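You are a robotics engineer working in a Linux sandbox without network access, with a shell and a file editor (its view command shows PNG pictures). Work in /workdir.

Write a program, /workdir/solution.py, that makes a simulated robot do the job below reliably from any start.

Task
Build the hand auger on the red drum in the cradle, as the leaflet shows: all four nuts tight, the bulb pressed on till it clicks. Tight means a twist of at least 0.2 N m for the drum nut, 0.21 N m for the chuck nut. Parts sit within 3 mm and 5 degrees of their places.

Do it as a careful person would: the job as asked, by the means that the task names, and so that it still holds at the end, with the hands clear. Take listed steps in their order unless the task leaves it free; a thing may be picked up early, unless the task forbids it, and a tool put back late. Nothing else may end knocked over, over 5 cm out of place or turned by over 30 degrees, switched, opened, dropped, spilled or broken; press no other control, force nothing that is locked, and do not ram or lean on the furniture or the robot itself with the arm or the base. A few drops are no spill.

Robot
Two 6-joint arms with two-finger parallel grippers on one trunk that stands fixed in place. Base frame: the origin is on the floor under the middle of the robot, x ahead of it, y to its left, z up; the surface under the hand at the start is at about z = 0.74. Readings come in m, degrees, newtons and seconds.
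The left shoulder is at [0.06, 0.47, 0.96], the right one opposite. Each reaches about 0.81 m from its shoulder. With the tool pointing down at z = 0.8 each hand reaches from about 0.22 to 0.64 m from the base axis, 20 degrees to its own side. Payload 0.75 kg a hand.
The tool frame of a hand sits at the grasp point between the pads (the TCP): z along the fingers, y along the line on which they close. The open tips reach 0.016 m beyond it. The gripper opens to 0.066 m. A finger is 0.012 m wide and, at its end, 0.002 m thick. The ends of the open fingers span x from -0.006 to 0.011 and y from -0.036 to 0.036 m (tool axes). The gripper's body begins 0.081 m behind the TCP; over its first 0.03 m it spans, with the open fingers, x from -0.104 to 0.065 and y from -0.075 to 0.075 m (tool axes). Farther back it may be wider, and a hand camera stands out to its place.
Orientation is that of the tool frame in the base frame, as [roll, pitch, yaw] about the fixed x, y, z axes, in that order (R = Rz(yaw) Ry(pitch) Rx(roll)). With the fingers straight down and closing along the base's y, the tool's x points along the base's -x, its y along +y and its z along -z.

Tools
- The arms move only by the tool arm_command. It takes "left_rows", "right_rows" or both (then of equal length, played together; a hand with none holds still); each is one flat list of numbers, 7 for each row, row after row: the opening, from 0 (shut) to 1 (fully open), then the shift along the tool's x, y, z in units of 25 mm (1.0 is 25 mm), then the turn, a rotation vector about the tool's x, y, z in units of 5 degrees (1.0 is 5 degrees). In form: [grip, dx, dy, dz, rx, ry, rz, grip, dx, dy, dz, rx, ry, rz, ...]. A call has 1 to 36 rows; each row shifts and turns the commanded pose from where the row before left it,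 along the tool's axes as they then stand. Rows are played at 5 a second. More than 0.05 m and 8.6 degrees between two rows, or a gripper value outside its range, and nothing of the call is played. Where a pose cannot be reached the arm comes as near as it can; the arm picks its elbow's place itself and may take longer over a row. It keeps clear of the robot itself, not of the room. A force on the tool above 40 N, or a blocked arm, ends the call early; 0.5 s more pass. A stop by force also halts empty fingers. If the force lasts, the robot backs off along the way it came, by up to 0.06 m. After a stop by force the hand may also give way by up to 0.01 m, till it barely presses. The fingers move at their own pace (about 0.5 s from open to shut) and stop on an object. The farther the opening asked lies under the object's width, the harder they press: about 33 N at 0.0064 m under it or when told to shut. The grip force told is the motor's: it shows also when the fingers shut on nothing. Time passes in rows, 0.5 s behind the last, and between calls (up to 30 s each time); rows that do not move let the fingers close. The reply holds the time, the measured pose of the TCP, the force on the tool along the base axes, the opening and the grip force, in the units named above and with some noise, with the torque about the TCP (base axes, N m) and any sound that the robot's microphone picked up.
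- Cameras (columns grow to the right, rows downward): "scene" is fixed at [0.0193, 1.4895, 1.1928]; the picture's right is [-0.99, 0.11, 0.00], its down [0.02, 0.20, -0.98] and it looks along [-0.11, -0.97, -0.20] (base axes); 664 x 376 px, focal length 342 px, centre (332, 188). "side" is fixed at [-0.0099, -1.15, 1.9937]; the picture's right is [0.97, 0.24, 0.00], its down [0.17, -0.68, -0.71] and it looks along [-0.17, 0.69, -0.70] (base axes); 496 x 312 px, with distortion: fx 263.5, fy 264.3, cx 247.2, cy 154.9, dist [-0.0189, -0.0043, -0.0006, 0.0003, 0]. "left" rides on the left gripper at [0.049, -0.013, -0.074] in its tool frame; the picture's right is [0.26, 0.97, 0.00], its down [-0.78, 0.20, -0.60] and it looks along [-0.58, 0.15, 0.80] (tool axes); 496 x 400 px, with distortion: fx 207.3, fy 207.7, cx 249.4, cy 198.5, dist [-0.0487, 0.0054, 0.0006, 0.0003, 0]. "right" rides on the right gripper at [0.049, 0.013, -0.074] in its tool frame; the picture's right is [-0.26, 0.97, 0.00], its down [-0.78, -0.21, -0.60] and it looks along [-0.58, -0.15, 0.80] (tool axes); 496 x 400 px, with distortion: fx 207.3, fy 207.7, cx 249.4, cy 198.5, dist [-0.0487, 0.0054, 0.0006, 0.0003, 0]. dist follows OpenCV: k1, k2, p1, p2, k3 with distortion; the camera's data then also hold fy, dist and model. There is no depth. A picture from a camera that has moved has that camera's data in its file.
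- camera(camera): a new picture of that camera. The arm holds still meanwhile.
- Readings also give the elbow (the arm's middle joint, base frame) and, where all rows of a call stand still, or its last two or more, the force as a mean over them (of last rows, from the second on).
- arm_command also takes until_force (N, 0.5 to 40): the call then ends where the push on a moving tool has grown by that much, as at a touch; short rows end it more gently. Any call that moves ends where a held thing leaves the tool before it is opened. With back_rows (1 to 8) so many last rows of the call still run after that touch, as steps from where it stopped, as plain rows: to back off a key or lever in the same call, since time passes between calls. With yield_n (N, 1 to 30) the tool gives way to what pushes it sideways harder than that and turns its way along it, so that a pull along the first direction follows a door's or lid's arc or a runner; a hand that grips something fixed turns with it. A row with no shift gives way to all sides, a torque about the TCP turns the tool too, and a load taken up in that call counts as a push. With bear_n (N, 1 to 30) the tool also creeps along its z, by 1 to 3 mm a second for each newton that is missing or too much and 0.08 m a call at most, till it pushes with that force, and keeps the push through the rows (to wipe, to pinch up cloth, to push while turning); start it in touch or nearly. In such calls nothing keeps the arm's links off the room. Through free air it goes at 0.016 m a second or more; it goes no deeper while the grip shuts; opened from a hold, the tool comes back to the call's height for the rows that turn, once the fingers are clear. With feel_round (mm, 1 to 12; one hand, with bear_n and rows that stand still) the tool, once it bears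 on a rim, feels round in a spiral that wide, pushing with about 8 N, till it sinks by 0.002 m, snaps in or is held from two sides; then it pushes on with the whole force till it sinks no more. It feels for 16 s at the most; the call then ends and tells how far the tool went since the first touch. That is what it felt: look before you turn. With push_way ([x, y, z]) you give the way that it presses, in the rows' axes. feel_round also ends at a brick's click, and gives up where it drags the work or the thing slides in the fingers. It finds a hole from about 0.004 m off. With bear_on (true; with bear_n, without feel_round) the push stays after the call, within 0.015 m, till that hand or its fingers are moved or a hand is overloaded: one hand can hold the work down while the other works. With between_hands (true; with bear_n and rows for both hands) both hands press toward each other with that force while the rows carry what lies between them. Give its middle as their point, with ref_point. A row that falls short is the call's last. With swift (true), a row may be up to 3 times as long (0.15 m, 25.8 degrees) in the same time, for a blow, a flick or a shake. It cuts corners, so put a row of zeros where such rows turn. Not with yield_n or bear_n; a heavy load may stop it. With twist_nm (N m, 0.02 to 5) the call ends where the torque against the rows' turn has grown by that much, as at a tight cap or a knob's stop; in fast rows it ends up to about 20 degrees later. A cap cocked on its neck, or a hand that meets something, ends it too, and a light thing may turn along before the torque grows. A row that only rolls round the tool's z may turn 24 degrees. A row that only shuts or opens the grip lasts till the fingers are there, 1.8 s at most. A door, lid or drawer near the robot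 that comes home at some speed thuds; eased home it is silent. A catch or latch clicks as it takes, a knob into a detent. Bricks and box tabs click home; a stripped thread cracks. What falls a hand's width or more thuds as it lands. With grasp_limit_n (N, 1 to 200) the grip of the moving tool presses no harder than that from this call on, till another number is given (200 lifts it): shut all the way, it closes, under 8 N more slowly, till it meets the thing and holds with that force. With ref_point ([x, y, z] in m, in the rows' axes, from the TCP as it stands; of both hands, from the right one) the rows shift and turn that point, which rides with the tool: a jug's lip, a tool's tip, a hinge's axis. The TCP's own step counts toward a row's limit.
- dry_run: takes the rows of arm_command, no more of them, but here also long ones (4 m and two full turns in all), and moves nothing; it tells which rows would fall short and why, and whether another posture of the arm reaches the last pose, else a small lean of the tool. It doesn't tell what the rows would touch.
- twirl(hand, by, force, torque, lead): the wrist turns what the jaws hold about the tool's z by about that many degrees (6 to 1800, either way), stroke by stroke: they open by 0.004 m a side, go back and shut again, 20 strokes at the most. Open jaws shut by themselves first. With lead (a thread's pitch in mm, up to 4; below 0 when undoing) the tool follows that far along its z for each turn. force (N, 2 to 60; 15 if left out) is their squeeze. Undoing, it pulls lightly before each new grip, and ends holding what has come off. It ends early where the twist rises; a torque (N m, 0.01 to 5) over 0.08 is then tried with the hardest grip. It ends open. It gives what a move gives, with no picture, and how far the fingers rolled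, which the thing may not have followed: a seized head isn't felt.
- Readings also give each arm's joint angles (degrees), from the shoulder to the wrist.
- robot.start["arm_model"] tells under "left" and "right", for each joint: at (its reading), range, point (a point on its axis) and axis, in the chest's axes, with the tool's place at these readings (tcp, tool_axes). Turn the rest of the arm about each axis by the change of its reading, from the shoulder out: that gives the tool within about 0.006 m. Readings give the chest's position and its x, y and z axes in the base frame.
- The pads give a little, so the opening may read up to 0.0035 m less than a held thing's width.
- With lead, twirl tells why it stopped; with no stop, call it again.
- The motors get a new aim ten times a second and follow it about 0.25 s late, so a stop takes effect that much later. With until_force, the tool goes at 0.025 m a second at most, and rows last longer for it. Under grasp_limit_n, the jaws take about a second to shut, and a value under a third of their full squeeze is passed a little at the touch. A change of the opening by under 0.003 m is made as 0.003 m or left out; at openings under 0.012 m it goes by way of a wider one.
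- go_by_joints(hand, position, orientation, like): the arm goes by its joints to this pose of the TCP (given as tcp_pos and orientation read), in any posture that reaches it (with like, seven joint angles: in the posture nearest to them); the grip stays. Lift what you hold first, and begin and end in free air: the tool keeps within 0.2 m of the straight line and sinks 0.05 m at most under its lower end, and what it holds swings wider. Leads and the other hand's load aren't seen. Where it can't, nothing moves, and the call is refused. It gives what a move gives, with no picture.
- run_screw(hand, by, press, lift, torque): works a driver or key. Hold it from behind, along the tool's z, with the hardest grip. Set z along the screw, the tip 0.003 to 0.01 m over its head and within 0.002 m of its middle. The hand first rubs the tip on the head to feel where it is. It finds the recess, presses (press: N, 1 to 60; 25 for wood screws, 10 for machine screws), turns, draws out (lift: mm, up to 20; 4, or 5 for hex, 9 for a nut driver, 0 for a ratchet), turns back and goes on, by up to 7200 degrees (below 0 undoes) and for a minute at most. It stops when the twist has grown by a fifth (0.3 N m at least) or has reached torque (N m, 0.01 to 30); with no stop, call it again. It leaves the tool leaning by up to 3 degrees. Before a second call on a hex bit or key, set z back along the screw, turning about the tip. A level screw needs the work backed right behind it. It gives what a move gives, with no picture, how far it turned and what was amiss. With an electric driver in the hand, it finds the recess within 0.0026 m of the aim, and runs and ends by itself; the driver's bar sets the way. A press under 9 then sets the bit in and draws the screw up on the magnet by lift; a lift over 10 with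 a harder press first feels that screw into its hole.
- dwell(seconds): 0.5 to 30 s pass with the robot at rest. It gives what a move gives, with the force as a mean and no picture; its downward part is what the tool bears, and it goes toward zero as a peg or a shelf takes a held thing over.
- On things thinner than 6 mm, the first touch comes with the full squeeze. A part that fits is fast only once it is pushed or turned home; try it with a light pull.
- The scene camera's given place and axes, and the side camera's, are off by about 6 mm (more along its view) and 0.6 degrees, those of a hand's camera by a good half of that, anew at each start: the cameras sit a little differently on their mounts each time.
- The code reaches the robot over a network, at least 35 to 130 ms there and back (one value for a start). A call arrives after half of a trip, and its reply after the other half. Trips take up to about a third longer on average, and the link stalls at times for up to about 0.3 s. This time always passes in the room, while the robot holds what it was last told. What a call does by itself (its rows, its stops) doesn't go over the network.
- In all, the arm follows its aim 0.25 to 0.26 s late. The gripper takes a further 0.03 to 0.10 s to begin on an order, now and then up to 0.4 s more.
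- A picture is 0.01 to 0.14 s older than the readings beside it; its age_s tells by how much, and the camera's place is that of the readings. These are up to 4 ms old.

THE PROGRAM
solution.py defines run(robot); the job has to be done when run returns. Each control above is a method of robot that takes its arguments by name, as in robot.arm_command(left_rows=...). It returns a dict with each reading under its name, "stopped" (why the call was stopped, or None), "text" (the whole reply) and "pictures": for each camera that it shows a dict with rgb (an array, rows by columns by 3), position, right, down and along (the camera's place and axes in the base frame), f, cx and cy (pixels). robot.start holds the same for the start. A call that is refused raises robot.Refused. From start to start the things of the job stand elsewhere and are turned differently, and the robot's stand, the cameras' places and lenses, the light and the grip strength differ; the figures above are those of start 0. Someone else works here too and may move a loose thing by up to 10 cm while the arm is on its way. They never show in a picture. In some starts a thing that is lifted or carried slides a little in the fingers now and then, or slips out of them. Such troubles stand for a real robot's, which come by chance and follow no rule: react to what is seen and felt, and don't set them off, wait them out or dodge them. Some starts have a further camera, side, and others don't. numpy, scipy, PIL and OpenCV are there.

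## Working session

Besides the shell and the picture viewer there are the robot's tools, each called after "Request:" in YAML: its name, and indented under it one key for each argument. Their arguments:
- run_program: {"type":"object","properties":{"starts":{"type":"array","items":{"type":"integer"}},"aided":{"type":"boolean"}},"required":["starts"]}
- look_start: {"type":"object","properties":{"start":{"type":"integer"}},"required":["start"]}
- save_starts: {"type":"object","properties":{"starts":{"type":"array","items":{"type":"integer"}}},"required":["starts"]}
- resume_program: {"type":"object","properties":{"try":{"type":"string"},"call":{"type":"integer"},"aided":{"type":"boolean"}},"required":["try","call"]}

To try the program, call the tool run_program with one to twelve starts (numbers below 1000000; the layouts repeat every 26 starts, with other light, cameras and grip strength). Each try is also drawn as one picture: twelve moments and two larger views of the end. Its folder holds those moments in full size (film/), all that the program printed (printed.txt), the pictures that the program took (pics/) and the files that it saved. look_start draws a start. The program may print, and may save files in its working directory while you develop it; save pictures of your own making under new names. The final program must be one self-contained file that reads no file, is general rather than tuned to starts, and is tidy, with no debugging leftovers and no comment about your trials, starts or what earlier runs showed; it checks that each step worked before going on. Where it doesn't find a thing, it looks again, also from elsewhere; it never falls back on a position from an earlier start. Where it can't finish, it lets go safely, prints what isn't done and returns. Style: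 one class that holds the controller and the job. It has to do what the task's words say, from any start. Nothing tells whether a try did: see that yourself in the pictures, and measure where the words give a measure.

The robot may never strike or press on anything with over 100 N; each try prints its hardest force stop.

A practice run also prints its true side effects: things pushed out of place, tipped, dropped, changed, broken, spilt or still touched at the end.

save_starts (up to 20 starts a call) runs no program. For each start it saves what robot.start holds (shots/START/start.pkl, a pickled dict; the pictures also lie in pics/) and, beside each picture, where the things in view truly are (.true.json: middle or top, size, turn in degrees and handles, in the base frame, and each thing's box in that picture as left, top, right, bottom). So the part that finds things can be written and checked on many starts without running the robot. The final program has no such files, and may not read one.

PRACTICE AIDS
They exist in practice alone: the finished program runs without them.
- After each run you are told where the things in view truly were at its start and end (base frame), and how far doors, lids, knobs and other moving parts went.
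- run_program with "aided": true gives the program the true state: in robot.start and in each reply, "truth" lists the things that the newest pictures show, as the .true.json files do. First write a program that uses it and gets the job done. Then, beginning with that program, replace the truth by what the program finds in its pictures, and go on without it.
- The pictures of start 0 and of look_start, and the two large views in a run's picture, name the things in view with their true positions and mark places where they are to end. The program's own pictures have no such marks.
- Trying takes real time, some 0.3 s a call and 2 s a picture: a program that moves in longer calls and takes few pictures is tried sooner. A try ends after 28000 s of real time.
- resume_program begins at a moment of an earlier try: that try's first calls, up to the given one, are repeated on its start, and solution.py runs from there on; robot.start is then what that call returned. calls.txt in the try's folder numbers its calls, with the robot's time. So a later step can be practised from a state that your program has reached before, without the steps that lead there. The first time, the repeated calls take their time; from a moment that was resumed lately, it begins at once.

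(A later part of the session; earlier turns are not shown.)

```bash
cd /workdir; cat dev/job_1.py
```

```text
    # ------------------------------------------------------------ choosing grasps

    def stance(self, arm, paths, opening, space, tips=0.5 * MM):
        """The cost of taking the tool through each of some rows of poses; it is endless where that cannot be done."""
        tools, points = paths.reshape(-1, 4, 4), hand_points(arm.side, opening)
        strains = strain(backward(arm, pose(-arm.offsets[6:9]) @ tools) - arm.offsets[:6])
        costs, tip = strains.reshape(paths.shape[:2]).max(1), points[:, 2] >= -0.005
        for part, least, enough, price in ((points[~tip][::30], 2.5 * MM, 0, 0), (points[tip], tips, 0.004, 100),
                                           (points[~tip], 2.5 * MM, 0.014, 130)):
            some = np.flatnonzero(costs < np.inf)
            if len(some):
                room = self.room(arm, paths[some].reshape(-1, 4, 4), part, space).reshape(len(some), -1).min(1)
                costs[some] += np.where(room < least, np.inf, price * np.maximum(enough - room, 0))
        return costs

    def grasp_costs(self, arm, way, places, wanted, space, margin=MARGIN):
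        """The cost of each wanted grasp, by tilt and azimuth in the part's frame, for holding a part at all of some places."""
        wanted = wanted & way.clear & (abs((places[0] @ way.tools)[..., 2, 1]) < 0.2)
        costs = np.full(wanted.shape, np.inf)
        costs[wanted] = self.stance(arm, np.array(places) @ way.tools[wanted][:, None], way.width + margin, space)
        return costs

    def table_costs(self, way, place, wanted, spaces):
        """The grasp costs of both arms for a part on the table."""
        places = [pose(UP * rise) @ place for rise in (0, HOVER / 2, HOVER)]
        return np.array([self.grasp_costs(arm, way, places, mask, space) for arm, mask, space in zip(self.arms, wanted, spaces)])

    def best_move(self, thing, way, starts, ends, target):
        """The cheapest arm and grasp for taking a part to a target, given the grasp costs at both ends."""
        later = (ends[:, :, None, :] + target.spin_cost(AZIMUTHS[None, :] - AZIMUTHS[:, None])).min(3)
        costs = starts + later + abs(TILTS - thing.kind.tilt)[:, None] / 30
        side, i, k = np.unravel_index(costs.argmin(), costs.shape)
        return Bag(cost=costs.min(), arm=self.arms[side], way=way, grasp=way.tools[i, k], target=target)

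    def plan(self, thing, goal, direct=True):
        """The best next move that takes a part toward a goal: straight there, or to a better place on the table."""
        holds, spaces = thing.kind.holds, [self.space(arm, [thing]) for arm in self.arms]
        ends = np.array([self.grasp_costs(arm, holds[0], goal.places, USUAL[0], space, 0.004) for arm, space in zip(self.arms, spaces)])
        starts = [self.table_costs(way, thing.place, [True, True], spaces) for way in holds]
        best = self.best_move(thing, holds[0], starts[0], ends if direct else ends + np.inf, goal)
        for place in self.resting_places(thing, spaces[0]) if best.cost > 4.5 and np.min(starts) < np.inf else ():
            rest = self.goal(thing, place, 0.0, HOVER)
            onward = self.best_move(thing, holds[0], self.table_costs(holds[0], place, USUAL | (not upright(place)), spaces), ends, goal)
            for way, start in zip(holds, starts):
                move = self.best_move(thing, way, start, self.table_costs(way, place, (start < np.inf).any(2, keepdims=True), spaces), rest)
                move.cost += min(onward.cost, 30) + 2 + (way is not holds[0]) + bool(way.aside)
                best = min(best, move, key=lambda option: option.cost)
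            if best.cost < np.min(starts) + 5.5:
                break
        if best.cost == np.inf:
            raise Trouble(f'there is no way to grip the {thing.kind.name}')
        return best

    @staticmethod
    def goal(thing, place, low, high, free=False):
        """A place for a part, reached from between two heights above it; a free part may be turned there afterwards."""
        period = thing.kind.period if upright(place) else 360

        def spin_cost(turned):
            off = abs(wrap(turned, period or 5))
            return np.where(off < 2.5, 0.0, 1 + off / 80 if free else np.inf)

        return Bag(place=place, places=[pose(UP * low) @ place, pose(UP * high) @ place], spin_cost=spin_cost)

    def resting_places(self, thing, space):
        """Clear places on the table where both hands get at a part, the best first."""
        radius = thing.kind.posts[0, 2]
        spots = np.array([(x, y, TABLE) for x in np.arange(0.24, 0.5, 0.02) for y in np.arange(-0.3, 0.3, 0.02)])
        room = gaps(space, spots) - radius
        far = np.max([np.linalg.norm((spots - arm.shoulder)[:, :2], axis=1) for arm in self.arms], 0)
        chosen = []
        for k in np.argsort(10 * np.maximum(far, 0.52) - 30 * room):
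            if room[k] > 0.022 and len(chosen) < 4 and all(np.linalg.norm(spots[k] - other) > 0.05 for other in chosen):
                chosen.append(spots[k])
        yaws = (-60, 120, -30, 150, 60, -120, 0, 180, 90, -90) if thing.kind.period == 360 else (0,)
        places = [pose(spot, turn('z', yaw)) for spot in chosen for yaw in yaws]
        if not upright(thing.place):
            places += [pose(spot + UP * radius, turn('z', yaw) @ turn('y', 90)) for spot in chosen[:2] for yaw in (140, -40, -140)]
        return [place for place in places if gaps(space, carry(place, post_points(thing.kind.posts))).min() > 0.011]

    # ------------------------------------------------------------ handling parts

    def refine(self, thing, views, spread=(4 * MM, 4 * MM, 3 * MM), reach=12):
        """Fits a resting thing's place to some views; tells how well its edges were met."""
        shape, place = thing.kind.shape, thing.place
        anchor = UP * thing.kind.posts[0, 4] / 2
        normal, offset = np.diag(1 / np.array(spread) ** 2), np.zeros(3)
        for view in views:
            seen = inverse(view.pose) @ place
            edges = contour(view, shape, seen, view.screens)
            if len(edges.local) > 10:
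                middle = carry(seen, anchor)
                ray = view.pose[:3, :3] @ rays_of(view, project(view, middle) + best_shift(view, edges, reach)[0])
                across = (np.eye(3) - np.outer(ray, ray)) * (view.focal[0] / np.linalg.norm(middle)) ** 2
                normal += across
                offset += across @ (view.pose[:3, 3] - carry(place, anchor))

        def moved(x):
            return pose(x[:3]) @ place @ pose(rotation=spin(x[3:]))

        lean = 0.3 if place[2, 2] > 0.999 else 4
        found = fit(lambda x: [(view, shape, inverse(view.pose) @ moved(x), view.screens) for view in views],
                    [*spread, lean, lean, 3 if thing.kind.period else 0.001], (4, 3, 2, 1.5, 1.5),
                    np.r_[np.linalg.solve(normal, offset), 0, 0, 0])
        if found.score > 0.45:
            thing.place = moved(found.x)
        return found

    @staticmethod
    def regrasped(thing, change):
        """A held part's pose in the tool after it has shifted and turned between the pads."""
        pivot = pose(thing.hold.pad)
        return nudged(pivot, change) @ inverse(pivot) @ thing.grasp

    def gauge_grasp(self, arm):
        """Fits how the held part sits in the fingers, also where it has slid in them."""
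        view, thing = self.look(arm), arm.held

        def layout(x):
            return [(view, thing.kind.shape, inverse(view.mount) @ self.regrasped(thing, x), view.screens)]

        found = fit(layout, [1.5 * MM, 0.5 * MM, 1.5 * MM, 0.7, 1.5, 0.7], (5, 4, 3, 2, 1.5, 1.5))
        if found.score < 0.6:
            slid = [fit(layout, [4 * MM, 0.5 * MM, 4 * MM, 1.5, 6, 1.5], (8, 6, 4, 3, 2, 1.5, 1.5), [x, 0, z, 0, pitch, 0])
                    for x, z, pitch in ((0, 0, 0), (0.003, 0.003, 0), (-0.003, 0.003, 0), (0, 0, 7), (0, 0, -7))]
            found = max([found] + slid, key=lambda result: result.score - 0.05 * (result is not found))
        thing.grasp = self.regrasped(thing, found.x)
        return found

    def pick(self, thing, move):
        """Grips a part and lifts it; tells whether it was still where it had been seen."""
        arm, way, grasp = move.arm, move.way, move.grasp
        self.set_grip(arm, way.width + MARGIN, 0)
        self.travel(arm, pose(UP * HOVER) @ thing.place @ grasp)
        views = [self.look(arm)]
        if self.refine(thing, views).score < 0.45:
            return False
        self.line(arm, pose(UP * (0.008 if way.aside else 0.004)) @ thing.place @ grasp, 0.01)
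        views.append(self.look(arm))
        if self.refine(thing, views, reach=6).score < 0.45:
            self.line(arm, pose(UP * HOVER) @ self.tool(arm), 0.01)
            return False
        self.settle(arm, thing.place @ grasp, way.pad, MM, MM, 4)
        thing.hold, thing.grasp = way, inverse(self.tool(arm)) @ thing.place
        thing.grasp[1, 3] -= carry(thing.grasp @ grasp, way.pad)[1]
        self.set_grip(arm, 0, 4)
        if abs(arm.opening - way.width + MM) < 0.004:
            arm.held = thing
        else:
            self.set_grip(arm, way.width + MARGIN)
        self.line(arm, pose(UP * 0.03) @ self.tool(arm), 0.008)
        if arm.held:
            self.gauge_grasp(arm)
        return bool(arm.held)

    def bring(self, arm, goal):
        """Carries the held part to above a goal, turned as suits the arm; tells by how much it is turned."""
        thing = arm.held
        turns = pose(rotation=np.array([turn('z', azimuth) for azimuth in AZIMUTHS]))
        paths = np.array(goal.places) @ (turns @ inverse(thing.grasp))[:, None]
        costs = goal.spin_cost(AZIMUTHS) + self.stance(arm, paths, thing.hold.width + 0.004, self.space(arm), -2 * MM)
        if costs.min() == np.inf:
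            raise Trouble(f'the {thing.kind.name} sits badly in the fingers')
        self.travel(arm, paths[costs.argmin(), 1], 0.028)
        self.gauge_grasp(arm)
        return turns[costs.argmin()]

    def lower(self, arm, goal, point, stage=0.015):
        """Lowers the tool upright onto a pose in stages; tells how far above it something stopped it."""
        above = -self.miss(arm, goal, point)[2]
        while above > MM:
            aim = above - stage if above > 1.3 * stage else 0
            path = self.straight(arm, pose(UP * above) @ goal, pose(UP * aim) @ goal, stage / 3)
            self.follow(arm, path, gain=0)
            start, above = above, -self.miss(arm, goal, point)[2]
            if aim == 0 or above - aim > max(4 * MM, 0.4 * (start - aim)):
                break
            self.rebase(arm, path[-1], 0.5)
        return above

    def release(self, arm, place, margin=0.008):
        """Lets go of the held part, which is now at a place, and lifts the hand off it."""
        thing, arm.held = arm.held, None
        thing.place = place
        self.drive(arm, [(arm.q, 0.0)])
        self.set_grip(arm, thing.hold.width + margin)
        self.follow(arm, [self.raised(arm, self.tool(arm), self.tool(arm)[2, 3] + rise) for rise in (0.01, 0.02, 0.035)], 0.012)

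    def set_down(self, arm, goal):
        """Stands the held part on the table."""
        place = goal.place @ self.bring(arm, goal)
        self.lower(arm, pose(-UP * 0.007) @ place @ inverse(arm.held.grasp), arm.held.hold.pad, 0.012)
        self.release(arm, place)

    def fetch(self, thing, goal, direct=True):
        """Gets a part into the fingers of an arm that can take it to a goal, by way of the table where it must.

        If it is not to go there directly, it is only moved to a better place.
        """
        for _ in range(7):
            self.find(thing)
            move = self.plan(thing, goal, direct)
            if self.pick(thing, move):
                if move.target is not goal:
                    self.set_down(move.arm, move.target)
                if move.target is goal or not direct:
                    return move.arm
        raise Trouble(f'the {thing.kind.name} could not be picked up')

    def hemmed_in(self, thing, earlier):
        """Whether a part will be hard to grip once some earlier ones are built in."""
        spaces = [self.space(arm, [thing, *earlier]) for arm in self.arms]
        for space, part in product(spaces, earlier):
            stamp(space, posts_of(part.kind, self.drum.place @ part.step.seat))
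        return self.table_costs(thing.kind.holds[0], thing.place, [True, True], spaces).min() > 4

    def gather(self):
        """Moves the small parts that will be hard to get at later to better places, as far as that can be done now."""
        loose = [thing for thing in self.parts if thing.seat is None]
        for k, thing in enumerate(loose):
            if thing.kind is not COIL and thing.kind is not COVER and self.hemmed_in(thing, loose[:k]):
                try:
                    self.fetch(thing, self.target(thing), False)
                except Trouble as trouble:
                    self.say(trouble)
```

```bash
cd /workdir; cat dev/job_2.py dev/job_3.py dev/job_4.py
```

```text
    # ------------------------------------------------------------ putting parts on the drum

    def add(self, thing, seat):
        """Counts a part as built in, at a place in the drum's frame."""
        thing.seat, thing.place = seat, self.drum.place @ seat

    def built(self, but):
        """The shape of what has been built, without the coil."""
        return [solid for thing in self.things if thing.seat is not None and thing.kind is not COIL and thing is not but
                for solid in placed(thing.kind.shape, thing.seat)]

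    def post_witness(self, arm, target):
        """Brings the other hand's camera to where it sees a point from the side; tells that arm, or None."""
        other = self.other(arm)
        self.set_grip(other, OPENING, 0)
        ahead = heading(self.tool(arm)[:3, 1]) - 90
        for swing in sorted((-30, -15, 0, 15, 30), key=lambda s: abs(wrap(heading(target - other.shoulder) + s - ahead - 90, 180))):
            tool = self.vantage(other, target, swing, 42, 0, np.array([-0.02, 0, 0.085]))
            if tool is not None and np.linalg.norm(tool[:3, 3] - target) < 0.2:
                self.travel(other, tool, alone=False)
                return other
        return None

    def inspect(self, arm, witness=None, part=None):
        """Fits the drum's place as an arm reckons it and the cable's place in the drum.

        With them goes the held part's place in the fingers, or else the seat of a part that has been put on.
        """
        views = [self.look(looker) for looker in (arm, witness) if looker]
        tool, shape, thing, middle = self.tool(arm), self.built(part), arm.held, pose(self.drum.place[:3, 3] + UP * 0.1)
        coil = next((other for other in self.things if other.kind is COIL and other.seat is not None), None)
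        fingers = [(FINGERS[k], tool @ pose([0, side * arm.opening / 2, 0])) for k, side in enumerate((1, -1))]

        def layout(x):
            drum, items = nudged(self.drum.place, x), []
            bodies = [(shape, drum)] + ([(CABLE, drum @ pose([*x[6:8], 0]) @ coil.seat)] if coil else [])
            bodies += [(thing.kind.shape, tool @ self.regrasped(thing, x[8:14]))] if thing else []
            bodies += [(part.kind.shape, drum @ nudged(part.seat, x[8:14]))] if part else []
            for view in views:
                eye = inverse(view.pose if view.arm is arm else nudged(middle, x[14:]) @ inverse(middle) @ view.pose)
                seen = [(solids, eye @ place) for solids, place in bodies]
                screens = view.screens + [(solids, eye @ place) for solids, place in fingers if view.arm is not arm]
                items += [(view, *body, screens + [other for other in seen if other is not body]) for body in seen]
            return items

        loose = [0.3 * MM, 0.3 * MM, 3 * MM, 0.3, 0.3, 3] if part else [MM, 0.4 * MM, MM, 0.5, 1, 0.5]
        spread = [2 * MM] * 3 + [0.4, 0.4, 2] + [MM] * 2 + loose + [3 * MM] * 3 + [0.5] * 3
        start, found = np.zeros(20), None
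        if witness:
            view, solids, place, screens = next(item for item in layout(start) if item[0].arm is witness)
            shift = best_shift(view, contour(view, solids, place, screens, 4), 14)[0]
            start[14:17] = -view.pose[:3, :2] @ shift * place[2, 3] / view.focal[0]
        for yaw in (0, -2.5, 2.5):
            start[5] = yaw
            result = fit(layout, spread, (7, 5, 3, 2, 1.5, 1.5), start)
            found = result if found is None or result.scores[0] > found.scores[0] else found
            if found.scores[0] > 0.6:
                break
        if thing:
            thing.grasp = self.regrasped(thing, found.x[8:14])
        if part:
            self.add(part, nudged(part.seat, found.x[8:14] * [0, 0, 1, 0, 0, 1]))
        if coil:
            self.add(coil, pose([*found.x[6:8], 0]) @ coil.seat)
        found.site = nudged(self.drum.place, found.x)
        return found

    def on_cable(self, seat):
        """A seat moved sideways onto the cable."""
        coil = next(thing for thing in self.things if thing.kind is COIL)
        return pose([*coil.seat[:2, 3], seat[2, 3]], seat[:3, :3])

    def dock(self, arm, witness, seat, level, depth, cable=False, mouth=0.0, turning=(0.5, 0.5, 0.5)):
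        """Lines the held part up above a level where it meets something, and lowers it past that by some depth.

        The seat is its place in the drum's frame, the level a height above that, and the mouth the height on the part that
        meets the other thing. It tells the tool's pose for the part on its seat.
        """
        thing, site = arm.held, self.drum.place
        for attempt in range(8):
            if attempt or -self.miss(arm, site @ seat @ inverse(thing.grasp), PAD)[2] > level + 0.012:
                self.line(arm, pose(UP * (level + 0.006)) @ site @ seat @ inverse(thing.grasp), 0.012)
            site = self.inspect(arm, witness).site
            seat = self.on_cable(seat) if cable else seat
            goal, point = site @ seat @ inverse(thing.grasp), carry(thing.grasp, UP * mouth)
            goal = pose(polar(0.3 * MM * max(attempt - 1, 0), heading(goal[:3, 1]) + 90 + 160 * attempt)) @ goal
            self.settle(arm, pose(UP * (level + 0.003)) @ goal, point, 0.4 * MM, turning=turning)
            left = self.lower(arm, pose(UP * (level - depth)) @ goal, point, 0.005)
            if left < depth - 0.004:
                return goal
        raise Trouble(f'the {thing.kind.name} does not go on')

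    def target(self, thing):
        """The goal of a part on the drum."""
        step = thing.step
        return self.goal(thing, self.drum.place @ step.seat, step.low, step.high, thing.kind is GRIP)

    def present(self, thing):
        """Fetches a part and holds it above its seat; tells the arm, and the seat turned as the part is."""
        goal = self.target(thing)
        arm = self.fetch(thing, goal)
        return arm, thing.step.seat @ self.bring(arm, goal)

    def seat_coil(self, thing):
        arm, seat = self.present(thing)
        tool, foot = self.drum.place @ seat @ inverse(thing.grasp), thing.grasp[:3, 3]
        for attempt in range(5):
            self.line(arm, pose(UP * 0.026) @ tool, 0.008)
            self.gauge_grasp(arm)
            tool = pose(polar(1.5 * MM * (attempt > 1), 120 * attempt)) @ self.drum.place @ seat @ inverse(thing.grasp)
            self.settle(arm, pose(UP * 0.026) @ tool, foot, 0.7 * MM, 2 * MM)
            if self.lower(arm, pose(-UP * 0.005) @ tool, foot) < 0.011:
                self.release(arm, self.drum.place @ seat, 0.025)
                return self.add(thing, seat)
        raise Trouble('the coil does not go into the drum')

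    def seat_cover(self, thing):
        arm, seat = self.present(thing)
        witness = self.post_witness(arm, self.drum.place[:3, 3] + UP * 0.07)
        tool = self.dock(arm, witness, seat, 0.13, 0.055, True, 0.06)
        self.lower(arm, pose(UP * 0.03) @ tool, thing.grasp[:3, 3])
        tool = self.dock(arm, witness, seat, 0.0205, 0.01, turning=(0.5, 0.5, 1.5))
        if self.lower(arm, pose(-UP * 0.004) @ tool, thing.grasp[:3, 3], 0.008) > 0.007:
            raise Trouble('the cover does not sit on the drum')
        self.release(arm, self.drum.place, 0.012)
        self.add(thing, np.eye(4))

    def slide_on(self, thing, level, cable=False):
        """Puts a part over the cable and slides it down to its seat; it fits tightly from a level above the drum's rim on."""
        arm, seat = self.present(thing)
        witness = self.post_witness(arm, self.drum.place[:3, 3] + UP * (level - 0.015))
        tool = self.dock(arm, witness, seat, level - seat[2, 3], 0.009, cable)
        body, space = hand_points(arm.side, thing.kind.width + 0.008), self.space(arm)
        heights = np.arange(0, thing.step.low, 0.002)
        low = next((z for z in heights if clearance(space, pose(UP * z) @ tool[None], body) > 2 * MM), thing.step.low)
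        self.lower(arm, pose(UP * (low or -0.004)) @ tool, thing.grasp[:3, 3], 0.012)
        place = self.tool(arm) @ thing.grasp
        self.release(arm, self.drum.place @ seat)
        self.add(thing, self.on_cable(seat) if cable else seat)
        return arm

    def swing_handle(self, thing):
        """Pushes the pistol grip's handle round with the shut fingers till it points as in the leaflet."""
        for _ in range(6):
            arm = self.view_work(thing)
            now = heading(thing.seat[:3, 0])
            if abs(wrap(HANDLE - now)) < 2.5:
                return
            best = (np.inf,)
            for arm, swing, tilt, sweep in product(self.arms, (-30, 0, 30), (10, 25, 40, 50), (wrap(HANDLE - now), (HANDLE - now) % 360)):
                behind = now - np.sign(sweep) * 11.5
                angles = np.linspace(behind - np.sign(sweep) * 7, behind + np.clip(sweep, -100, 100), 3 + int(min(abs(sweep), 100) / 5))
                azimuth = heading(self.drum.place[:3, 3] - arm.shoulder) + swing
                path = np.array([hand_at(carry(self.drum.place, polar(0.085, angle, thing.seat[2, 3] + 0.024)), TIP, azimuth, tilt)
                                 for angle in angles])
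                cost = self.stance(arm, path[None], 0, self.space(arm, [thing]))[0] + abs(sweep) / 100 + tilt / 50
                if misses(carry(inverse(thing.place) @ path[0], hand_points(arm.side, 0)), GRIP.posts):
                    best = min(best, (cost, arm, path, np.clip(sweep, -100, 100)), key=lambda way: way[0])
            if best[0] == np.inf:
                break
            _, arm, path, sweep = best
            self.set_grip(arm, 0, 0)
            self.travel(arm, pose(UP * 0.025) @ path[0])
            self.line(arm, path[0], 0.01)
            self.settle(arm, path[0], TIP, MM, tries=2)
            self.follow(arm, [self.joints(arm, tool) for tool in path[1:]], 0.008)
            self.line(arm, pose(UP * 0.025 + 0.004 * unit((path[-2] - path[-1])[:3, 3])) @ self.tool(arm), 0.012)
            self.add(thing, thing.seat @ pose(rotation=turn('z', sweep)))
        raise Trouble('the pistol grip does not point as in the leaflet')

    def view_work(self, thing):
        """Looks at a part that has been put on and fits its seat."""
        arm = min(self.arms, key=lambda arm: np.linalg.norm(arm.shoulder - thing.place[:3, 3]) + 0.1 * arm.parked)
        self.set_grip(arm, OPENING, 0)
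        for swing, tilt in product((0, 20, -20), (35, 50)):
            tool = self.vantage(arm, thing.place[:3, 3], swing, tilt, 0, np.array([-0.02, 0, 0.1]))
            if tool is not None:
                self.travel(arm, tool)
                return self.inspect(arm, part=thing)
        raise Trouble(f'the {thing.kind.name} cannot be looked at')

    def press_bulb(self, thing):
        """Sets the bulb on the cable's end and pushes harder and harder till it clicks."""
        arm, seat = self.present(thing)
        witness = self.post_witness(arm, self.drum.place[:3, 3] + UP * (CABLE_TOP - 0.02))
        tool = self.dock(arm, witness, seat, CABLE_TOP - seat[2, 3], 0.006, True)
        for force in range(4, 33, 4):
            q = self.joints(arm, pose(UP * (-self.miss(arm, tool, PAD)[2] - 0.5 * MM)) @ tool)
            self.drive(arm, [(q, -UP * (force - 2)), (q, -UP * force)], 2)
            self.say('   push', force, mm(self.miss(arm, tool, thing.grasp[:3, 3])[:3]), self.reply[arm.name + '_force'], notes(self))
            if 'click' in self.reply['text']:
                break
        self.drive(arm, [(arm.q, -UP * force * share) for share in (0.6, 0.3, 0)])
        self.gauge_grasp(arm)
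        self.release(arm, self.drum.place @ seat)
        self.add(thing, self.on_cable(seat))

    # ------------------------------------------------------------ turning nuts

    def start_nut(self, thing):
        """Sets a drum nut on its stud, where it slides down to the start of its thread."""
        arm, seat = self.present(thing)
        self.dock(arm, None, seat, 0.015, 0.012)
        self.release(arm, self.drum.place @ seat, 0.006)
        self.add(thing, pose(UP * 0.0055) @ thing.step.seat)

    def plan_roll(self, thing):
        """The arm, and the facing, lean and side of a finger's flank, that best roll a drum nut along its rim."""
        top = carry(self.drum.place, [*thing.seat[:2, 3], STUD_TOP])
        outward, best = heading(top - self.drum.place[:3, 3]), (np.inf,)
        ways = list(product(outward + np.arange(-60, 61, 5), (-56, -52, -48, -44, -40, 40, 44, 48, 52, 56), (1, -1)))
        paths = np.array([[flank_at(top + polar(NUT.width / 2, facing) + polar(along, facing - 90), facing, lean, side)
                           for along in np.sign(lean) * np.array([-0.011, 0.015])] for facing, lean, side in ways])
        for arm in self.arms:
            costs = self.stance(arm, paths, 0, self.space(arm, [thing]))
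            costs += [3 * abs(np.cos(np.radians(facing - heading(top - arm.shoulder)))) + abs(abs(lean) - 48) / 20
                      for facing, lean, _ in ways]
            best = min(best, (costs.min(), arm, *ways[costs.argmin()]), key=lambda way: way[0])
        if best[0] == np.inf:
            raise Trouble('a drum nut is out of reach')
        return best[1:]

    def roll_nut(self, thing):
        """Runs a drum nut down its stud by stroking its rim with the flank of the shut fingers."""
        arm, facing, lean, side = self.plan_roll(thing)
        first, last = sorted(np.sign(lean) * np.array([-0.011, 0.015]))
        site, push = self.drum.place, -polar(5.5, facing)

        def tool(along, gap, rise=0.0):
            top = carry(site, [*thing.seat[:2, 3], STUD_TOP + rise])
            return flank_at(top + polar(NUT.width / 2 + gap, facing) + polar(along, facing - 90), facing, lean, side)

        self.set_grip(arm, 0, 0)
        self.travel(arm, tool(first, 0.008, 0.025))
        site = self.inspect(arm, part=thing).site
        self.line(arm, tool(first, 0.007), 0.01)
        self.settle(arm, tool(first, 0.005), FLANK * [1, side, 1], MM, tries=2)
        cycle = [(first, -0.002, push / 2)] + [(along, -0.002, push) for along in np.linspace(first, last, 4)]
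        cycle += [(last, 0.003, 0.0)] + [(along, 0.005, 0.0) for along in np.linspace(last, first, 3)]
        cycle = [(self.joints(arm, tool(along, gap)), force) for along, gap, force in cycle]
        for _ in range(3 + int(np.clip(thing.seat[2, 3] - NUT_SEAT, 0, 0.007) / 0.0008)):
            self.drive(arm, 3 * cycle)
            self.rebase(arm, cycle[-1][0], 0.3)
        self.line(arm, tool(first, 0.01, 0.025), 0.012)
        self.add(thing, pose([*thing.seat[:2, 3], NUT_SEAT]))

    def plan_pinch(self, thing, middle, point, shortest, longest, tips):
        """The (cost, arm, tilt, azimuths) of the best clockwise stroke of the fingers about an upright axis."""
        best, spaces = (np.inf,), {arm.name: self.space(arm, [thing]) for arm in self.arms}
        for arm, tilt in product(self.arms, (25, 32, 39, 45, 50)):
            azimuths = heading(middle - arm.shoulder) + np.arange(120, -121, -3)
            tools = np.array([[hand_at(middle, point, azimuth, tilt)] for azimuth in azimuths])
            costs = self.stance(arm, tools, thing.kind.width + 0.005, spaces[arm.name], tips)
            for count in range(shortest // 3 + 1, longest // 3 + 2):
                worst = np.lib.stride_tricks.sliding_window_view(costs, count).max(1)
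                cost = worst.min() + tilt / 30 + 4 * np.log(longest / (3 * count - 3))
                best = min(best, (cost, arm, tilt, azimuths[worst.argmin():][:count]), key=lambda way: way[0])
        return best

    def twist(self, arm):
        """The clockwise twist on what the fingers hold, from the last joint's torque."""
        along = self.tool(arm)[:3, 2]
        return (self.reply[arm.name + '_ft_torque'] @ along + 0.07) / along[2]

    def stroke(self, arm, path, push, width, rows):
        """Grips a nut and turns it along some joint readings; tells the highest twist felt after each few rows."""
        self.set_grip(arm, 0, 3)
        peak = 0.0
        for first in range(0, len(path), rows):
            if arm.opening < width - 0.003 or not self.drive(arm, [(q, push) for q in path[first:first + rows]]):
                break
            peak = max(peak, self.twist(arm))
            if peak > 0.35:
                break
        return peak

    def tighten_nut(self, thing):
        """Tightens a drum nut with the fingertips; where the cover is in their way, they slide down it to the nut."""
        top = carry(self.drum.place, [*thing.seat[:2, 3], STUD_TOP])
        ways = [(*self.plan_pinch(thing, top - UP * depth, TIP, 9, 27, tips), aim, push)
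                for depth, tips, aim, push in ((0.008, MM, 0.007, 0.0), (0.0025, -MM, 0.005, -3 * UP))]
        way = ways[ways[1][0] + 3 < ways[0][0]]
        if way[0] == np.inf:
            raise Trouble('a drum nut is out of reach')
        _, arm, tilt, azimuths, depth, push = way
        azimuths = np.linspace(azimuths[0], azimuths[-1], len(azimuths) // 2 + 2)

        def tool(azimuth, rise):
            return hand_at(top + UP * rise + polar(MM, azimuth), TIP, azimuth, tilt)

        self.set_grip(arm, NUT.width + 0.006, 0)
        self.travel(arm, tool(azimuths[0], 0.012))
        peaks = []
        while len(peaks) < 3 or len(peaks) < 8 and sorted(peaks)[-2] < 0.25:
            self.line(arm, tool(azimuths[0], 0.005), 0.01)
            top = carry(self.inspect(arm, part=thing).site, [*thing.seat[:2, 3], STUD_TOP])
            if thing.seat[2, 3] > NUT_SEAT + 0.8 * MM or len(peaks) == 4 and max(peaks) < 0.12:
                break
            self.settle(arm, tool(azimuths[0], 0.003), TIP, 0.7 * MM, tries=3)
            self.drive(arm, [(self.joints(arm, tool(azimuths[0], -rise)), push) for rise in (MM, depth, depth)])
            peaks.append(self.stroke(arm, [self.joints(arm, tool(azimuth, -depth)) for azimuth in azimuths[1:]], push, NUT.width, 1))
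            self.set_grip(arm, NUT.width + 0.006)
            self.line(arm, pose(UP * (depth + 0.006)) @ self.tool(arm), 0.008)
        self.line(arm, pose(UP * 0.02) @ self.tool(arm), 0.012)
        return max(peaks, default=0.0)

    def screw_chuck(self, thing):
        """Screws the chuck nut down, stroke by stroke, till it is tight."""
        middle = self.drum.place[:3, 3] + UP * (SHOULDER + 0.02)
        cost, *way = self.plan_pinch(thing, middle, PAD, 30, 180, 2 * MM)
        if cost == np.inf:
            raise Trouble('the chuck nut is out of reach')
        arm, tilt, azimuths = way
        azimuths, opening = azimuths[::2], CHUCK.width + 0.012
        self.set_grip(arm, opening, 0)
        self.travel(arm, hand_at(middle + UP * HOVER, PAD, azimuths[0], tilt))
        self.line(arm, hand_at(middle, PAD, azimuths[0], tilt), 0.012)
        middle = carry(self.inspect(arm, part=thing).site, UP * (SHOULDER + 0.02))
        path = [self.joints(arm, hand_at(middle, PAD, azimuth, tilt)) for azimuth in azimuths]
        turned, peak = 0, 0.0
        while peak < 0.3 and turned < 3500:
            self.settle(arm, self.tool(arm, path[0]), PAD, MM, tries=2)
            peak = self.stroke(arm, path[1:], -1.5 * UP, CHUCK.width, 3)
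            turned += azimuths[0] - azimuths[-1]
            self.set_grip(arm, opening)
            self.follow(arm, [q for q in path if wrap(heading(self.tool(arm, q)[:3, 1]) - heading(self.tool(arm)[:3, 1])) > 0][::-1] or path[:1])
            self.inspect(arm, part=thing)
        return peak

    # ------------------------------------------------------------ finding things

    def survey(self, arm):
        """Takes pictures of the arm's half of the table from well above everything."""
        for x, y, tilt in ((0.58, 0.36, 20), (0.56, 0.14, 20), (0.43, 0.1, 5), (0.28, 0.1, 0), (0.28, 0.36, 0), (0.43, 0.36, 5)):
            self.travel(arm, pose([x, y * arm.side, 1.0], attitude(0, tilt)))
            self.overview.append(self.look(arm))
```

```bash
cd /workdir; cat dev/harness.py dev/e13.py; cat tmp/ed.py tmp/tt.py tmp/cr.py tmp/vs.py
```

```text
import os; os.environ["OMP_NUM_THREADS"]=os.environ["OPENBLAS_NUM_THREADS"]="1"

import pickle, time, sys, os, json, glob
np.set_printoptions(precision=2, suppress=True, linewidth=170)
KINDS = {k.name: k for k in (DRUM, COIL, COVER, RING, GRIP, COLLET, NUT, CHUCK, BULB)}
NAMES = {'auger drum': DRUM, 'cable coil': COIL, 'drum cover': COVER, 'thrust ring': RING, 'pistol grip': GRIP, 'cable collet': COLLET,
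         'drum nut': NUT, 'chuck nut': CHUCK, 'auger bulb': BULB}
def notes(j): return [l for l in j.reply['text'].split('\n') if l and not l.startswith(('left_', 'right_', 'chest', 'clock', 'left joints', 'right joints', 'taken', 'stopped', 'stops so'))]
class Spy:
    def __init__(s, robot, calls=0):
        s.robot = robot; s.start = robot.start; s.Refused = robot.Refused; s.calls = calls; s.log = []; s.truth = robot.start.get('truth'); s.tag = ''
    def __getattr__(s, name):
        def call(**kw):
            r = getattr(s.robot, name)(**kw); s.calls += 1
            if r.get('truth') is not None and name == 'camera': s.truth = r['truth']
            s.log.append(dict(n=s.calls, name=name, kw=kw, tag=s.tag, r={k: v for k, v in r.items() if k not in ('pictures',)}))
            if r.get('stopped'): print(f'  [{s.calls}] stopped:', r['stopped'][:150], flush=True)
            elif name != 'camera' and 'short' in r.get('text', ''): print(f'  [{s.calls}] short:', [l[:150] for l in r['text'].split('\n') if 'short' in l], flush=True)
            for l in r.get('text', '').split('\n'):
                if 'sound' in l or 'heard' in l: print(f'  [{s.calls}]', l[:150], flush=True)
            return r
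        return call
def mm(v): return (np.asarray(v) * 1000).round(1)
def r2(v): return np.round(v, 2)
class Dev(Job):
    def __init__(s, robot):
        s.views = []; s.t0 = time.time(); s.c0 = time.process_time(); super().__init__(Spy(robot))
    def look(s, arm):
        v = super().look(arm); v.n = s.robot.calls; v.tag = s.robot.tag; v.truth = s.robot.truth
        w = Bag(**vars(v)); w.rgb = v.rgb.astype(np.uint8); w.arm = arm.name; w.screens = None; w.tool = s.tool(arm); w.mount = arm.mount; w.offsets = arm.offsets
        w.things = [(t.kind.name, t.place.copy()) for t in s.things]; w.held = arm.held and (arm.held.kind.name, arm.held.grasp.copy())
        with open('views.pkl', 'ab') as f: pickle.dump(w, f)
        return v
    def say(s, *a): print(f'[{s.robot.calls} {s.reply["clock"]:.0f}s {time.time() - s.t0:.0f} {time.process_time() - s.c0:.0f}]', *a, flush=True)
    def dump(s): pickle.dump(s.robot.log, open('log.pkl', 'wb'))
    def mark(s, name):
        d = {k: v for k, v in vars(s).items() if k not in ('robot', 'views', 'reply', 'fitted', 'overview', 'clutter')}
        pickle.dump((s.robot.calls, d), open(f'state_{name}.pkl', 'wb')); s.say('MARK', name); s.dump()
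    @classmethod
    def resume(c, robot, path):
        s = c.__new__(c); calls, d = pickle.load(open(path, 'rb')); vars(s).update(d); s.robot = Spy(robot, calls); s.t0 = time.time(); s.c0 = time.process_time(); s.sense(robot.start)
        for t in s.things:
            t.kind = KINDS.get(t.kind.name, t.kind)
            if not hasattr(t, 'seat'): t.seat = np.eye(4) if t.kind is DRUM else None
        for a in s.arms:
            if not hasattr(a, 'parked'): a.parked = False
        if hasattr(s, 'make_clutter'): s.make_clutter()
        for t in s.things:
            if hasattr(t, 'hold'): t.hold = min(t.kind.holds, key=lambda w: abs(w.tools - t.hold.tools).sum())
        return s
    def seed(s, truth):
        s.junk = []; s.things = []
        for t in truth:
            if t['name'] in NAMES: s.things.append(Bag(kind=NAMES[t['name']], place=place_of(t), seat=None))
            elif t['name'] != 'leaflet' and 'foot_top_z' in t and t['foot_top_z'][1] < .95 and t['foot_top_z'][0] > .73: s.junk.append((np.array(t['centre']), t['size'], t['yaw'], t['foot_top_z'][1] - .01 * (t['name'] == 'auger parts board')))
        s.things = [t for k, t in enumerate(s.things) if t.kind is NUT or not any(o.kind is t.kind for o in s.things[k + 1:])]
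        s.drum = s.thing(DRUM); s.drum.seat = np.eye(4)
    def thing(s, kind, k=0): return [t for t in s.things if t.kind is kind][k]
    def tru(s, kind, at=None):
        c = [t for t in s.robot.truth or [] if NAMES.get(t['name']) is kind]
        if not c: return None
        t = min(c, key=lambda t: np.linalg.norm(np.array(t['centre']) - (0 if at is None else at)))
        return t['centre'], t['yaw'], t['tilt'], t['foot_top_z']
    def plan(s, thing, goal, *a):
        r = super().plan(thing, goal, *a); W = thing.place @ r.grasp
        s.say('plan', thing.kind.name, mm(thing.place[:3, 3]), r.arm.name, 'cost', r2(r.cost), 'hold', [w is r.way for w in thing.kind.holds].index(True), 'tilt', round(np.degrees(np.arctan2(W[2, 0], W[2, 2])) % 360 - 180), 'az', round(wrap(heading(W[:3, 1]) - 90)), 'direct' if r.target is goal else ('via', mm(r.target.place[:3, 3]), r2(r.target.place[:3, 2]))); return r
    def refine(s, thing, *a, **k):
        p = thing.place[:3, 3]; f = super().refine(thing, *a, **k); s.say('  refine', mm(thing.place[:3, 3] - p), 'lean', r2(np.degrees(thing.place[:2, 2])), r2(f.scores), 'err', mm(f.error[:3])); return f
    def gauge_grasp(s, arm):
        f = super().gauge_grasp(arm); W = s.tool(arm) @ arm.held.grasp
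        s.say('  grasp', mm(f.x[:3]), r2(f.x[3:]), r2(f.score), 'open', arm.opening, s.reply[arm.name + '_grip_force'], 'lean', r2(np.degrees(W[:2, 2])), 'true', (s.tru(arm.held.kind, W[:3, 3]) or [0] * 3)[2]); return f
    def inspect(s, arm, witness=None, part=None):
        f = super().inspect(arm, witness, part); x = f.x
        s.say('  inspect', mm(x[:3]), x[3:6].round(1), 'cable', mm(x[6:8]), 'part', mm(x[8:11]), x[11:14].round(1), *(('wit', mm(x[14:17])) if witness else ()), r2(f.scores), *(('seat', mm(part.seat[2, 3]), s.tru(part.kind, part.place[:3, 3])) if part else ())); return f
    def settle(s, arm, tool, point=PAD, *a, **k):
        r = super().settle(arm, tool, point, *a, **k); s.last_settle = mm(s.miss(arm, tool, point)[:3]); return r
    def lower(s, arm, goal, point, *a):
        r = super().lower(arm, goal, point, *a); s.say('  lower', s.last_settle if hasattr(s, 'last_settle') else '', '->', mm(s.miss(arm, goal, point)[:3]), 'foot z', mm((s.tool(arm) @ arm.held.grasp)[2, 3] - s.drum.place[2, 3]), 'F', s.reply[arm.name + '_force']); return r
    def bring(s, arm, goal):
        r = super().bring(arm, goal); s.say('  bring az', round(heading(s.tool(arm)[:3, 1]) - 90), 'q', arm.q.round(), 'turned', round(heading(r[:3, 0]))); return r
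    def stroke(s, arm, *a):
        s.tw = []; r = super().stroke(arm, *a); s.say('  stroke', r2(s.tw), 'open', arm.opening); return r
    def twist(s, arm):
        r = super().twist(arm); s.tw.append(r); return r
    def plan_roll(s, thing):
        r = super().plan_roll(thing); s.say('  plan roll', r[0].name, r2(r[1:])); return r
    def plan_pinch(s, *a):
        r = super().plan_pinch(*a); s.say('  plan pinch', r2(r[0]), *((r[1].name, r[2], r[3][[0, -1]].round()) if len(r) > 1 else ())); return r
    def report(s, arm, *kinds):
        s.look(arm); s.say('TRUE', *[(k.name, s.tru(k, s.drum.place[:3, 3])) for k in kinds])
def union(truths):
    out = []
    for T in truths:
        for t in T:
            if not any(o['name'] == t['name'] and np.allclose(o['centre'], t['centre'], atol=.004) for o in out): out.append(t)
    return out
class Aided(Dev):
    junk = []
    def seed(s, truth): super().seed(truth); s.make_clutter()
    def make_clutter(s):
        s.clutter = bare_space(); xy = np.stack(np.meshgrid(GRID[0], GRID[1], indexing='ij'), -1)
        for c, size, yaw, top in s.junk:
            p = (abs((xy - c[:2]) @ turn('z', yaw)[:2, :2]) - np.array(size[:2]) / 2).max(2).astype(np.float32); m = p < FAR
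            s.clutter[m] = np.minimum(s.clutter[m], np.maximum(p[m][:, None], GRID[2] - np.float32(top)))
        s.parts = []
        for st in STEPS:
            t = next((t for t in s.things if t.kind is st.kind and not any(t is p for p in s.parts)), None)
            if t: t.step = st; s.parts.append(t)
    def find(s, thing):
        p = thing.place[:3, 3]; arm = min(s.arms, key=lambda a: np.linalg.norm((a.shoulder - p)[:2])); h = thing.kind.posts[:, 4].max()
        s.set_grip(arm, OPENING, 0)
        T = next(T for T in (s.vantage(arm, p + UP * h * .3, sw, ti, 0, np.array([-.02, 0, .075 + .35 * h])) for sw, ti in ((0, 20), (0, 35), (20, 35), (-20, 35), (0, 50))) if T is not None)
        s.travel(arm, T); v = s.look(arm)
        c = [place_of(x) for x in s.robot.truth if NAMES.get(x['name']) is thing.kind and x['centre'][2] < .85 and x['foot_top_z'][0] < .77]
        if c: thing.place = min(c, key=lambda q: np.linalg.norm(q[:3, 3] - p))
        s.say('find', thing.kind.name, 'moved', mm(thing.place[:3, 3] - p)); s.refine(thing, [v], (.006, .006, .002))
def layout_of(start):
    return next(i for i in range(26) if np.allclose(pickle.load(open(f'/workdir/shots/{i}/start.pkl', 'rb'))['left_tcp_pos'], start['left_tcp_pos'], atol=.001))
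def place_of(t):
    k = NAMES[t['name']]; c = np.array(t['centre']); p = np.r_[c[:2], t['foot_top_z'][0]]; yaw = t['yaw']
    if k is DRUM: return pose([c[0] - .012, c[1], RIM])
    if k is COVER: yaw += 90; p -= polar(.012, yaw)
    if k is GRIP: p -= polar(.0475, yaw)
    if t['tilt'] > 60: R = max((turn('z', yaw) @ turn('x', s * t['tilt']) for s in (1, -1)), key=lambda R: R[:2, 2] @ ((-1, -1) if k is COLLET else (1, 1))); return pose(c - R[:, 2] * t['size'][2] / 2, R)
    return pose(p, turn('z', yaw))
def run(robot):
    import traceback
    out = sys.stdout; sys.stdout = open('out.txt', 'w', buffering=1)
    j = begin(robot)
    try: main(j)
    except Exception: traceback.print_exc(file=sys.stdout); print('CRASH', file=out)
    finally: j.dump(); j.say('end'); sys.stdout = out
def begin(robot): return Aided(robot)
def calibrate(j):
    L,R=j.arms; j.park(R); j.robot.tag='cam'
    for a in (L,R): j.gauge_camera(a)
    j.seed(pickle.load(open([d for d in sorted(glob.glob(f'/workdir/runs/04[345]_start{layout_of(j.robot.start)}/truth.pkl'))][-1],'rb'))); j.robot.tag='gauge'
    for a in (R,L): j.gauge_arm(a)
    j.mark('gauged')
def attempt(j,name,f,*a):
    import traceback
    j.robot.tag=name; j.say('=====',name)
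    try: f(*a)
    except Exception:
        traceback.print_exc(file=sys.stdout); raise
    j.mark(name)
def main(j):
    calibrate(j); coil,cover,n0,n1,n2,ring,grip,collet,chuck,bulb=j.parts
    attempt(j,'gather',j.gather)
    attempt(j,'coil',j.seat_coil,coil)
    attempt(j,'cover',j.seat_cover,cover); j.view_work(cover)
    attempt(j,'ring',j.slide_on,ring,NECK_TOP); j.view_work(ring)
    attempt(j,'grip',j.slide_on,grip,NECK_TOP)
    attempt(j,'handle',j.swing_handle,grip)
    attempt(j,'collet',j.slide_on,collet,CABLE_TOP,True); j.view_work(collet)
    attempt(j,'chuck',j.slide_on,chuck,CABLE_TOP-.03); j.view_work(chuck)
    attempt(j,'screw',j.screw_chuck,chuck)
    attempt(j,'bulb',j.press_bulb,bulb); j.view_work(bulb)
def sub(path, a, b, new):
    path='/workdir/dev/'+path; s=open(path).read(); i=s.index(a); k=s.index(b,i+1) if b else len(s)
    open(path,'w').write(s[:i]+new+s[k:])
def rep(path,a,b,n=1):
    path='/workdir/dev/'+path; s=open(path).read(); assert a in s,(path,a); open(path,'w').write(s.replace(a,b) if n==0 else s.replace(a,b,n))
import glob,pickle
def rundir(i): return [d for d in sorted(glob.glob(f'/workdir/runs/04[345]_start{i}')) if glob.glob(d+'/state_gauged.pkl')][-1]
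def truth(i): return pickle.load(open(rundir(i)+'/truth.pkl','rb'))
import sys; sys.path.insert(0,'/workdir/tmp')
from vs import *; from tt import *
import plan_all as PA
def gauged(i):
    d=pickle.load(open(rundir(i)+'/state_gauged.pkl','rb'))[1]; j=PA.job(i)
    V=views(rundir(i).split('/')[-1])
    for v in V:
        a=next(a for a in d['arms'] if a.name==v.arm); v.pose=j.eye(a,v.q); v.mount=a.mount
    return V,d['drum'].place
if __name__=='__main__':
  ims=[]
  for i in (3,16):
    V,D=gauged(i)
    for v in V:
        if v.tag=='gauge' or v.n in(17,38):
            P=carry(inverse(v.pose),D[:3,3]-[0,0,.03]); u=project(v,P)
            b=(int(np.clip(u[0]-130,0,236)),int(np.clip(u[1]-100,0,200))); ims.append(overlay(v,[],1.2,gamma=.6,box=(*b,b[0]+260,b[1]+200),label=f'L{i} {v.n} {v.arm}'))
  sheet(ims[:25],'/workdir/tmp/v.png',5)
import sys; sys.path.insert(0,'/workdir/dev')
from lib import *; from dbg import *
def views(run):
    V=[]; f=open(f'/workdir/runs/{run}/views.pkl','rb')
    while True:
        try: x=pickle.load(f)
        except EOFError: break
        V+=x if isinstance(x,list) else [x]
    for v in V: v.rgb=v.rgb.astype(np.float32); v.screens=list(zip(FINGERS,finger_places(v.mount,v.opening)))
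    return V
if __name__=='__main__':
    V=views(sys.argv[1]); a,b=int(sys.argv[2]),int(sys.argv[3]); sc=float(sys.argv[4]) if len(sys.argv)>4 else .75
    sheet([overlay(v,[],sc,label=f'{v.n} {v.tag}') for v in V if a<=v.n<=b],'/workdir/tmp/v.png',int(3/sc+.01))
```

View /workdir/start0/pics/000_side.png

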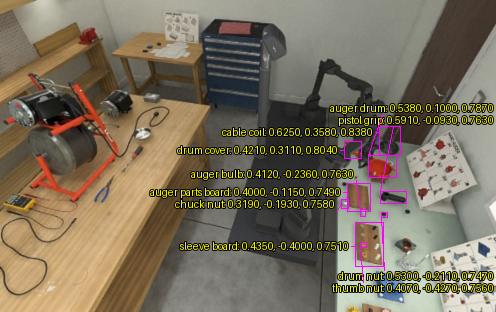

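```bash
cd /workdir; cat dev/dbg.py tmp/plan_all.py; ls runs | tail -40; ls runs/046_start7; ls shots/0 shots/0/pics
```

```text
import cv2,numpy as np,pickle,sys
sys.path.insert(0,'/workdir/dev')
np.set_printoptions(precision=3, suppress=True, linewidth=170)
def overlay(view, edgesets, scale=4, margin=15, gamma=0.8, box=None, label=None):
    pts=np.vstack([e.pixels for e in edgesets]) if edgesets else np.array([[0,0],[495,399.]])
    H,W=view.rgb.shape[:2]
    if len(pts)==0: pts=np.array([[0,0],[W-1,H-1.]])
    x0,y0=np.maximum(pts.min(0)-margin,0).astype(int); x1,y1=np.minimum(pts.max(0)+margin,[W,H]).astype(int)
    if box: x0,y0,x1,y1=box
    im=(255*(view.rgb[y0:y1,x0:x1,::-1]/255)**gamma).astype(np.uint8)
    if scale>20: scale=scale/max(im.shape[:2])
    im=cv2.resize(im,None,fx=scale,fy=scale,interpolation=cv2.INTER_CUBIC)
    for e in edgesets:
        for p,o in zip(e.pixels,e.outer):
            q=((p-[x0,y0]+0.5)*scale-0.5)
            cv2.circle(im,tuple((q*16).round().astype(int)),16 if scale>2.5 else 8,(0,255,0) if o else (255,255,0),-1,cv2.LINE_AA,4)
    if W==496 and H==400: im=cv2.rotate(im,cv2.ROTATE_180)
    if label: cv2.putText(im,label,(3,12),0,0.45,(0,255,255),1)
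    return im
def sheet(ims,out,cols=4):
    h=max(i.shape[0] for i in ims); w=max(i.shape[1] for i in ims)
    ims=[cv2.copyMakeBorder(i,0,h-i.shape[0]+2,0,w-i.shape[1]+2,0) for i in ims]
    cols=min(cols,len(ims))
    while len(ims)%cols: ims.append(np.zeros_like(ims[0]))
    cv2.imwrite(out,np.vstack([np.hstack(ims[i:i+cols]) for i in range(0,len(ims),cols)]))
def plot(series,w=380,h=280,title='',lines=True):
    im=np.full((h,w,3),255,np.uint8); P=np.vstack([np.c_[x,y] for x,y in series]); lo,hi=P.min(0),P.max(0); hi=np.maximum(hi,lo+1e-9)
    for k,(x,y) in enumerate(series):
        c=[(200,0,0),(0,0,220),(0,150,0),(0,140,200),(160,0,160),(0,0,0)][k%6]
        p=np.c_[10+(np.array(x)-lo[0])/(hi[0]-lo[0])*(w-20),h-10-(np.array(y)-lo[1])/(hi[1]-lo[1])*(h-40)].astype(np.int32)
        if lines: cv2.polylines(im,[p],False,c,1,cv2.LINE_AA)
        for q in p: cv2.circle(im,tuple(map(int,q)),2,c,-1)
    cv2.putText(im,title+' x[%.2f,%.2f] y[%.2f,%.2f]'%(lo[0],hi[0],lo[1],hi[1]),(4,14),0,0.42,(0,0,0),1)
    return im
import sys; sys.path.insert(0,'/workdir')
exec(open('/workdir/dev/full.py').read()+open('/workdir/dev/harness.py').read())
sys.path.insert(0,'/workdir/tmp'); from tt import *
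class Rb:
    Refused=Exception
def job(i):
    r=Rb(); r.start=pickle.load(open(f'/workdir/shots/{i}/start.pkl','rb')); j=Aided(r); j.seed(truth(i))
    for a in j.arms: a.parked=True
    return j
def desc(t,m):
    W=t.place@m.grasp; return f"{m.arm.name[0]}{np.degrees(np.arctan2(W[2,0],W[2,2]))%360-180:.0f}{' ^w'[min(2,[w is m.way for w in t.kind.holds].index(True))+bool(m.way.aside)*(m.way is t.kind.holds[1] if len(t.kind.holds)>1 else 0)].strip()}({m.cost:.0f})"
if __name__=='__main__':
  for i in map(int,sys.argv[1:]):
    j=job(i); D=j.drum.place; out=[]; t0=time.process_time(); j.say=lambda *a: None
    G=lambda t: j.goal(t,D@t.step.seat,t.step.low,t.step.high,t.kind is GRIP)
    def gather(first):
        for k,t in enumerate(j.parts):
            if k>=2:
                c=j.hemmed_in(t,j.parts[first:k])
                if c>3:
                    try: m=j.plan(t,G(t),False); out.append(f'[early {t.kind.name} {c:.1f} {desc(t,m)}]'); t.place=m.target.place
                    except Trouble: out.append(f'[early {t.kind.name} {c:.1f} FAIL]')
    for k,t in enumerate(j.parts):
        if k<2: gather(k)
        g=G(t)
        try:
            m=j.plan(t,g); o=f'{t.kind.name[:3]}:{desc(t,m)}'
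            for _ in range(2):
                if m.target is g: break
                t.place=m.target.place; m=j.plan(t,g); o+='>'+desc(t,m)
            if m.target is not g: o+='???'
        except Trouble: o=t.kind.name+':FAIL'
        out.append(o); j.add(t,t.step.seat)
        if k==4:
          for t in j.parts[2:5]:
            try: r=j.plan_roll(t); out.append(f'R{r[0].name[0]}{wrap(r[1]):.0f},{r[2]},{r[3]}')
            except Trouble: out.append('roll:FAIL')
            top=carry(D,[*t.seat[:2,3],STUD_TOP]); w=[j.plan_pinch(t,top-UP*d,TIP,9,27,tp) for d,tp in ((.008,MM),(.0025,-MM))]; kk=int(w[1][0]+3<w[0][0]); r=w[kk]
            out.append('pinch:FAIL' if len(r)<2 else f'{"FC"[kk]}{r[0]:.0f}{r[1].name[0]}{r[2]}[{r[3][0]:.0f},{r[3][-1]:.0f}]')
        if t.kind is CHUCK:
            r=j.plan_pinch(t,D[:3,3]+UP*(SHOULDER+.02),PAD,30,180,.002); out.append('FAIL' if len(r)<2 else f'{r[0]:.0f}{r[1].name[0]}{r[2]}[{r[3][0]:.0f},{r[3][-1]:.0f}]')
    print(i,D[:2,3].round(3),*out,f'{time.process_time()-t0:.0f}s',flush=True)
036_start0
037_start0
038_start0
039_start0
040_start0
041_start0
042_start0
043_start0
043_start1
043_start2
043_start3
043_start4
043_start5
043_start6
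043_start7
043_start8
044_start10
044_start11
044_start12
044_start13
044_start14
044_start15
044_start16
044_start17
044_start18
044_start19
044_start20
044_start9
045_start21
045_start22
045_start23
045_start24
045_start25
045_start5
046_start0
046_start13
046_start15
046_start18
046_start20
046_start7
calls.txt
film
film.png
log.pkl
out.txt
pics
printed.txt
solution.py
state_chuck.pkl
state_coil.pkl
state_collet.pkl
state_cover.pkl
state_gather.pkl
state_gauged.pkl
state_grip.pkl
state_handle.pkl
state_ring.pkl
state_screw.pkl
views.pkl
shots/0:
pics
start.pkl

shots/0/pics:
000_left.json
000_left.png
000_left.true.json
000_right.json
000_right.png
000_right.true.json
000_scene.json
000_scene.png
000_scene.true.json
000_side.json
000_side.png
000_side.true.json
```

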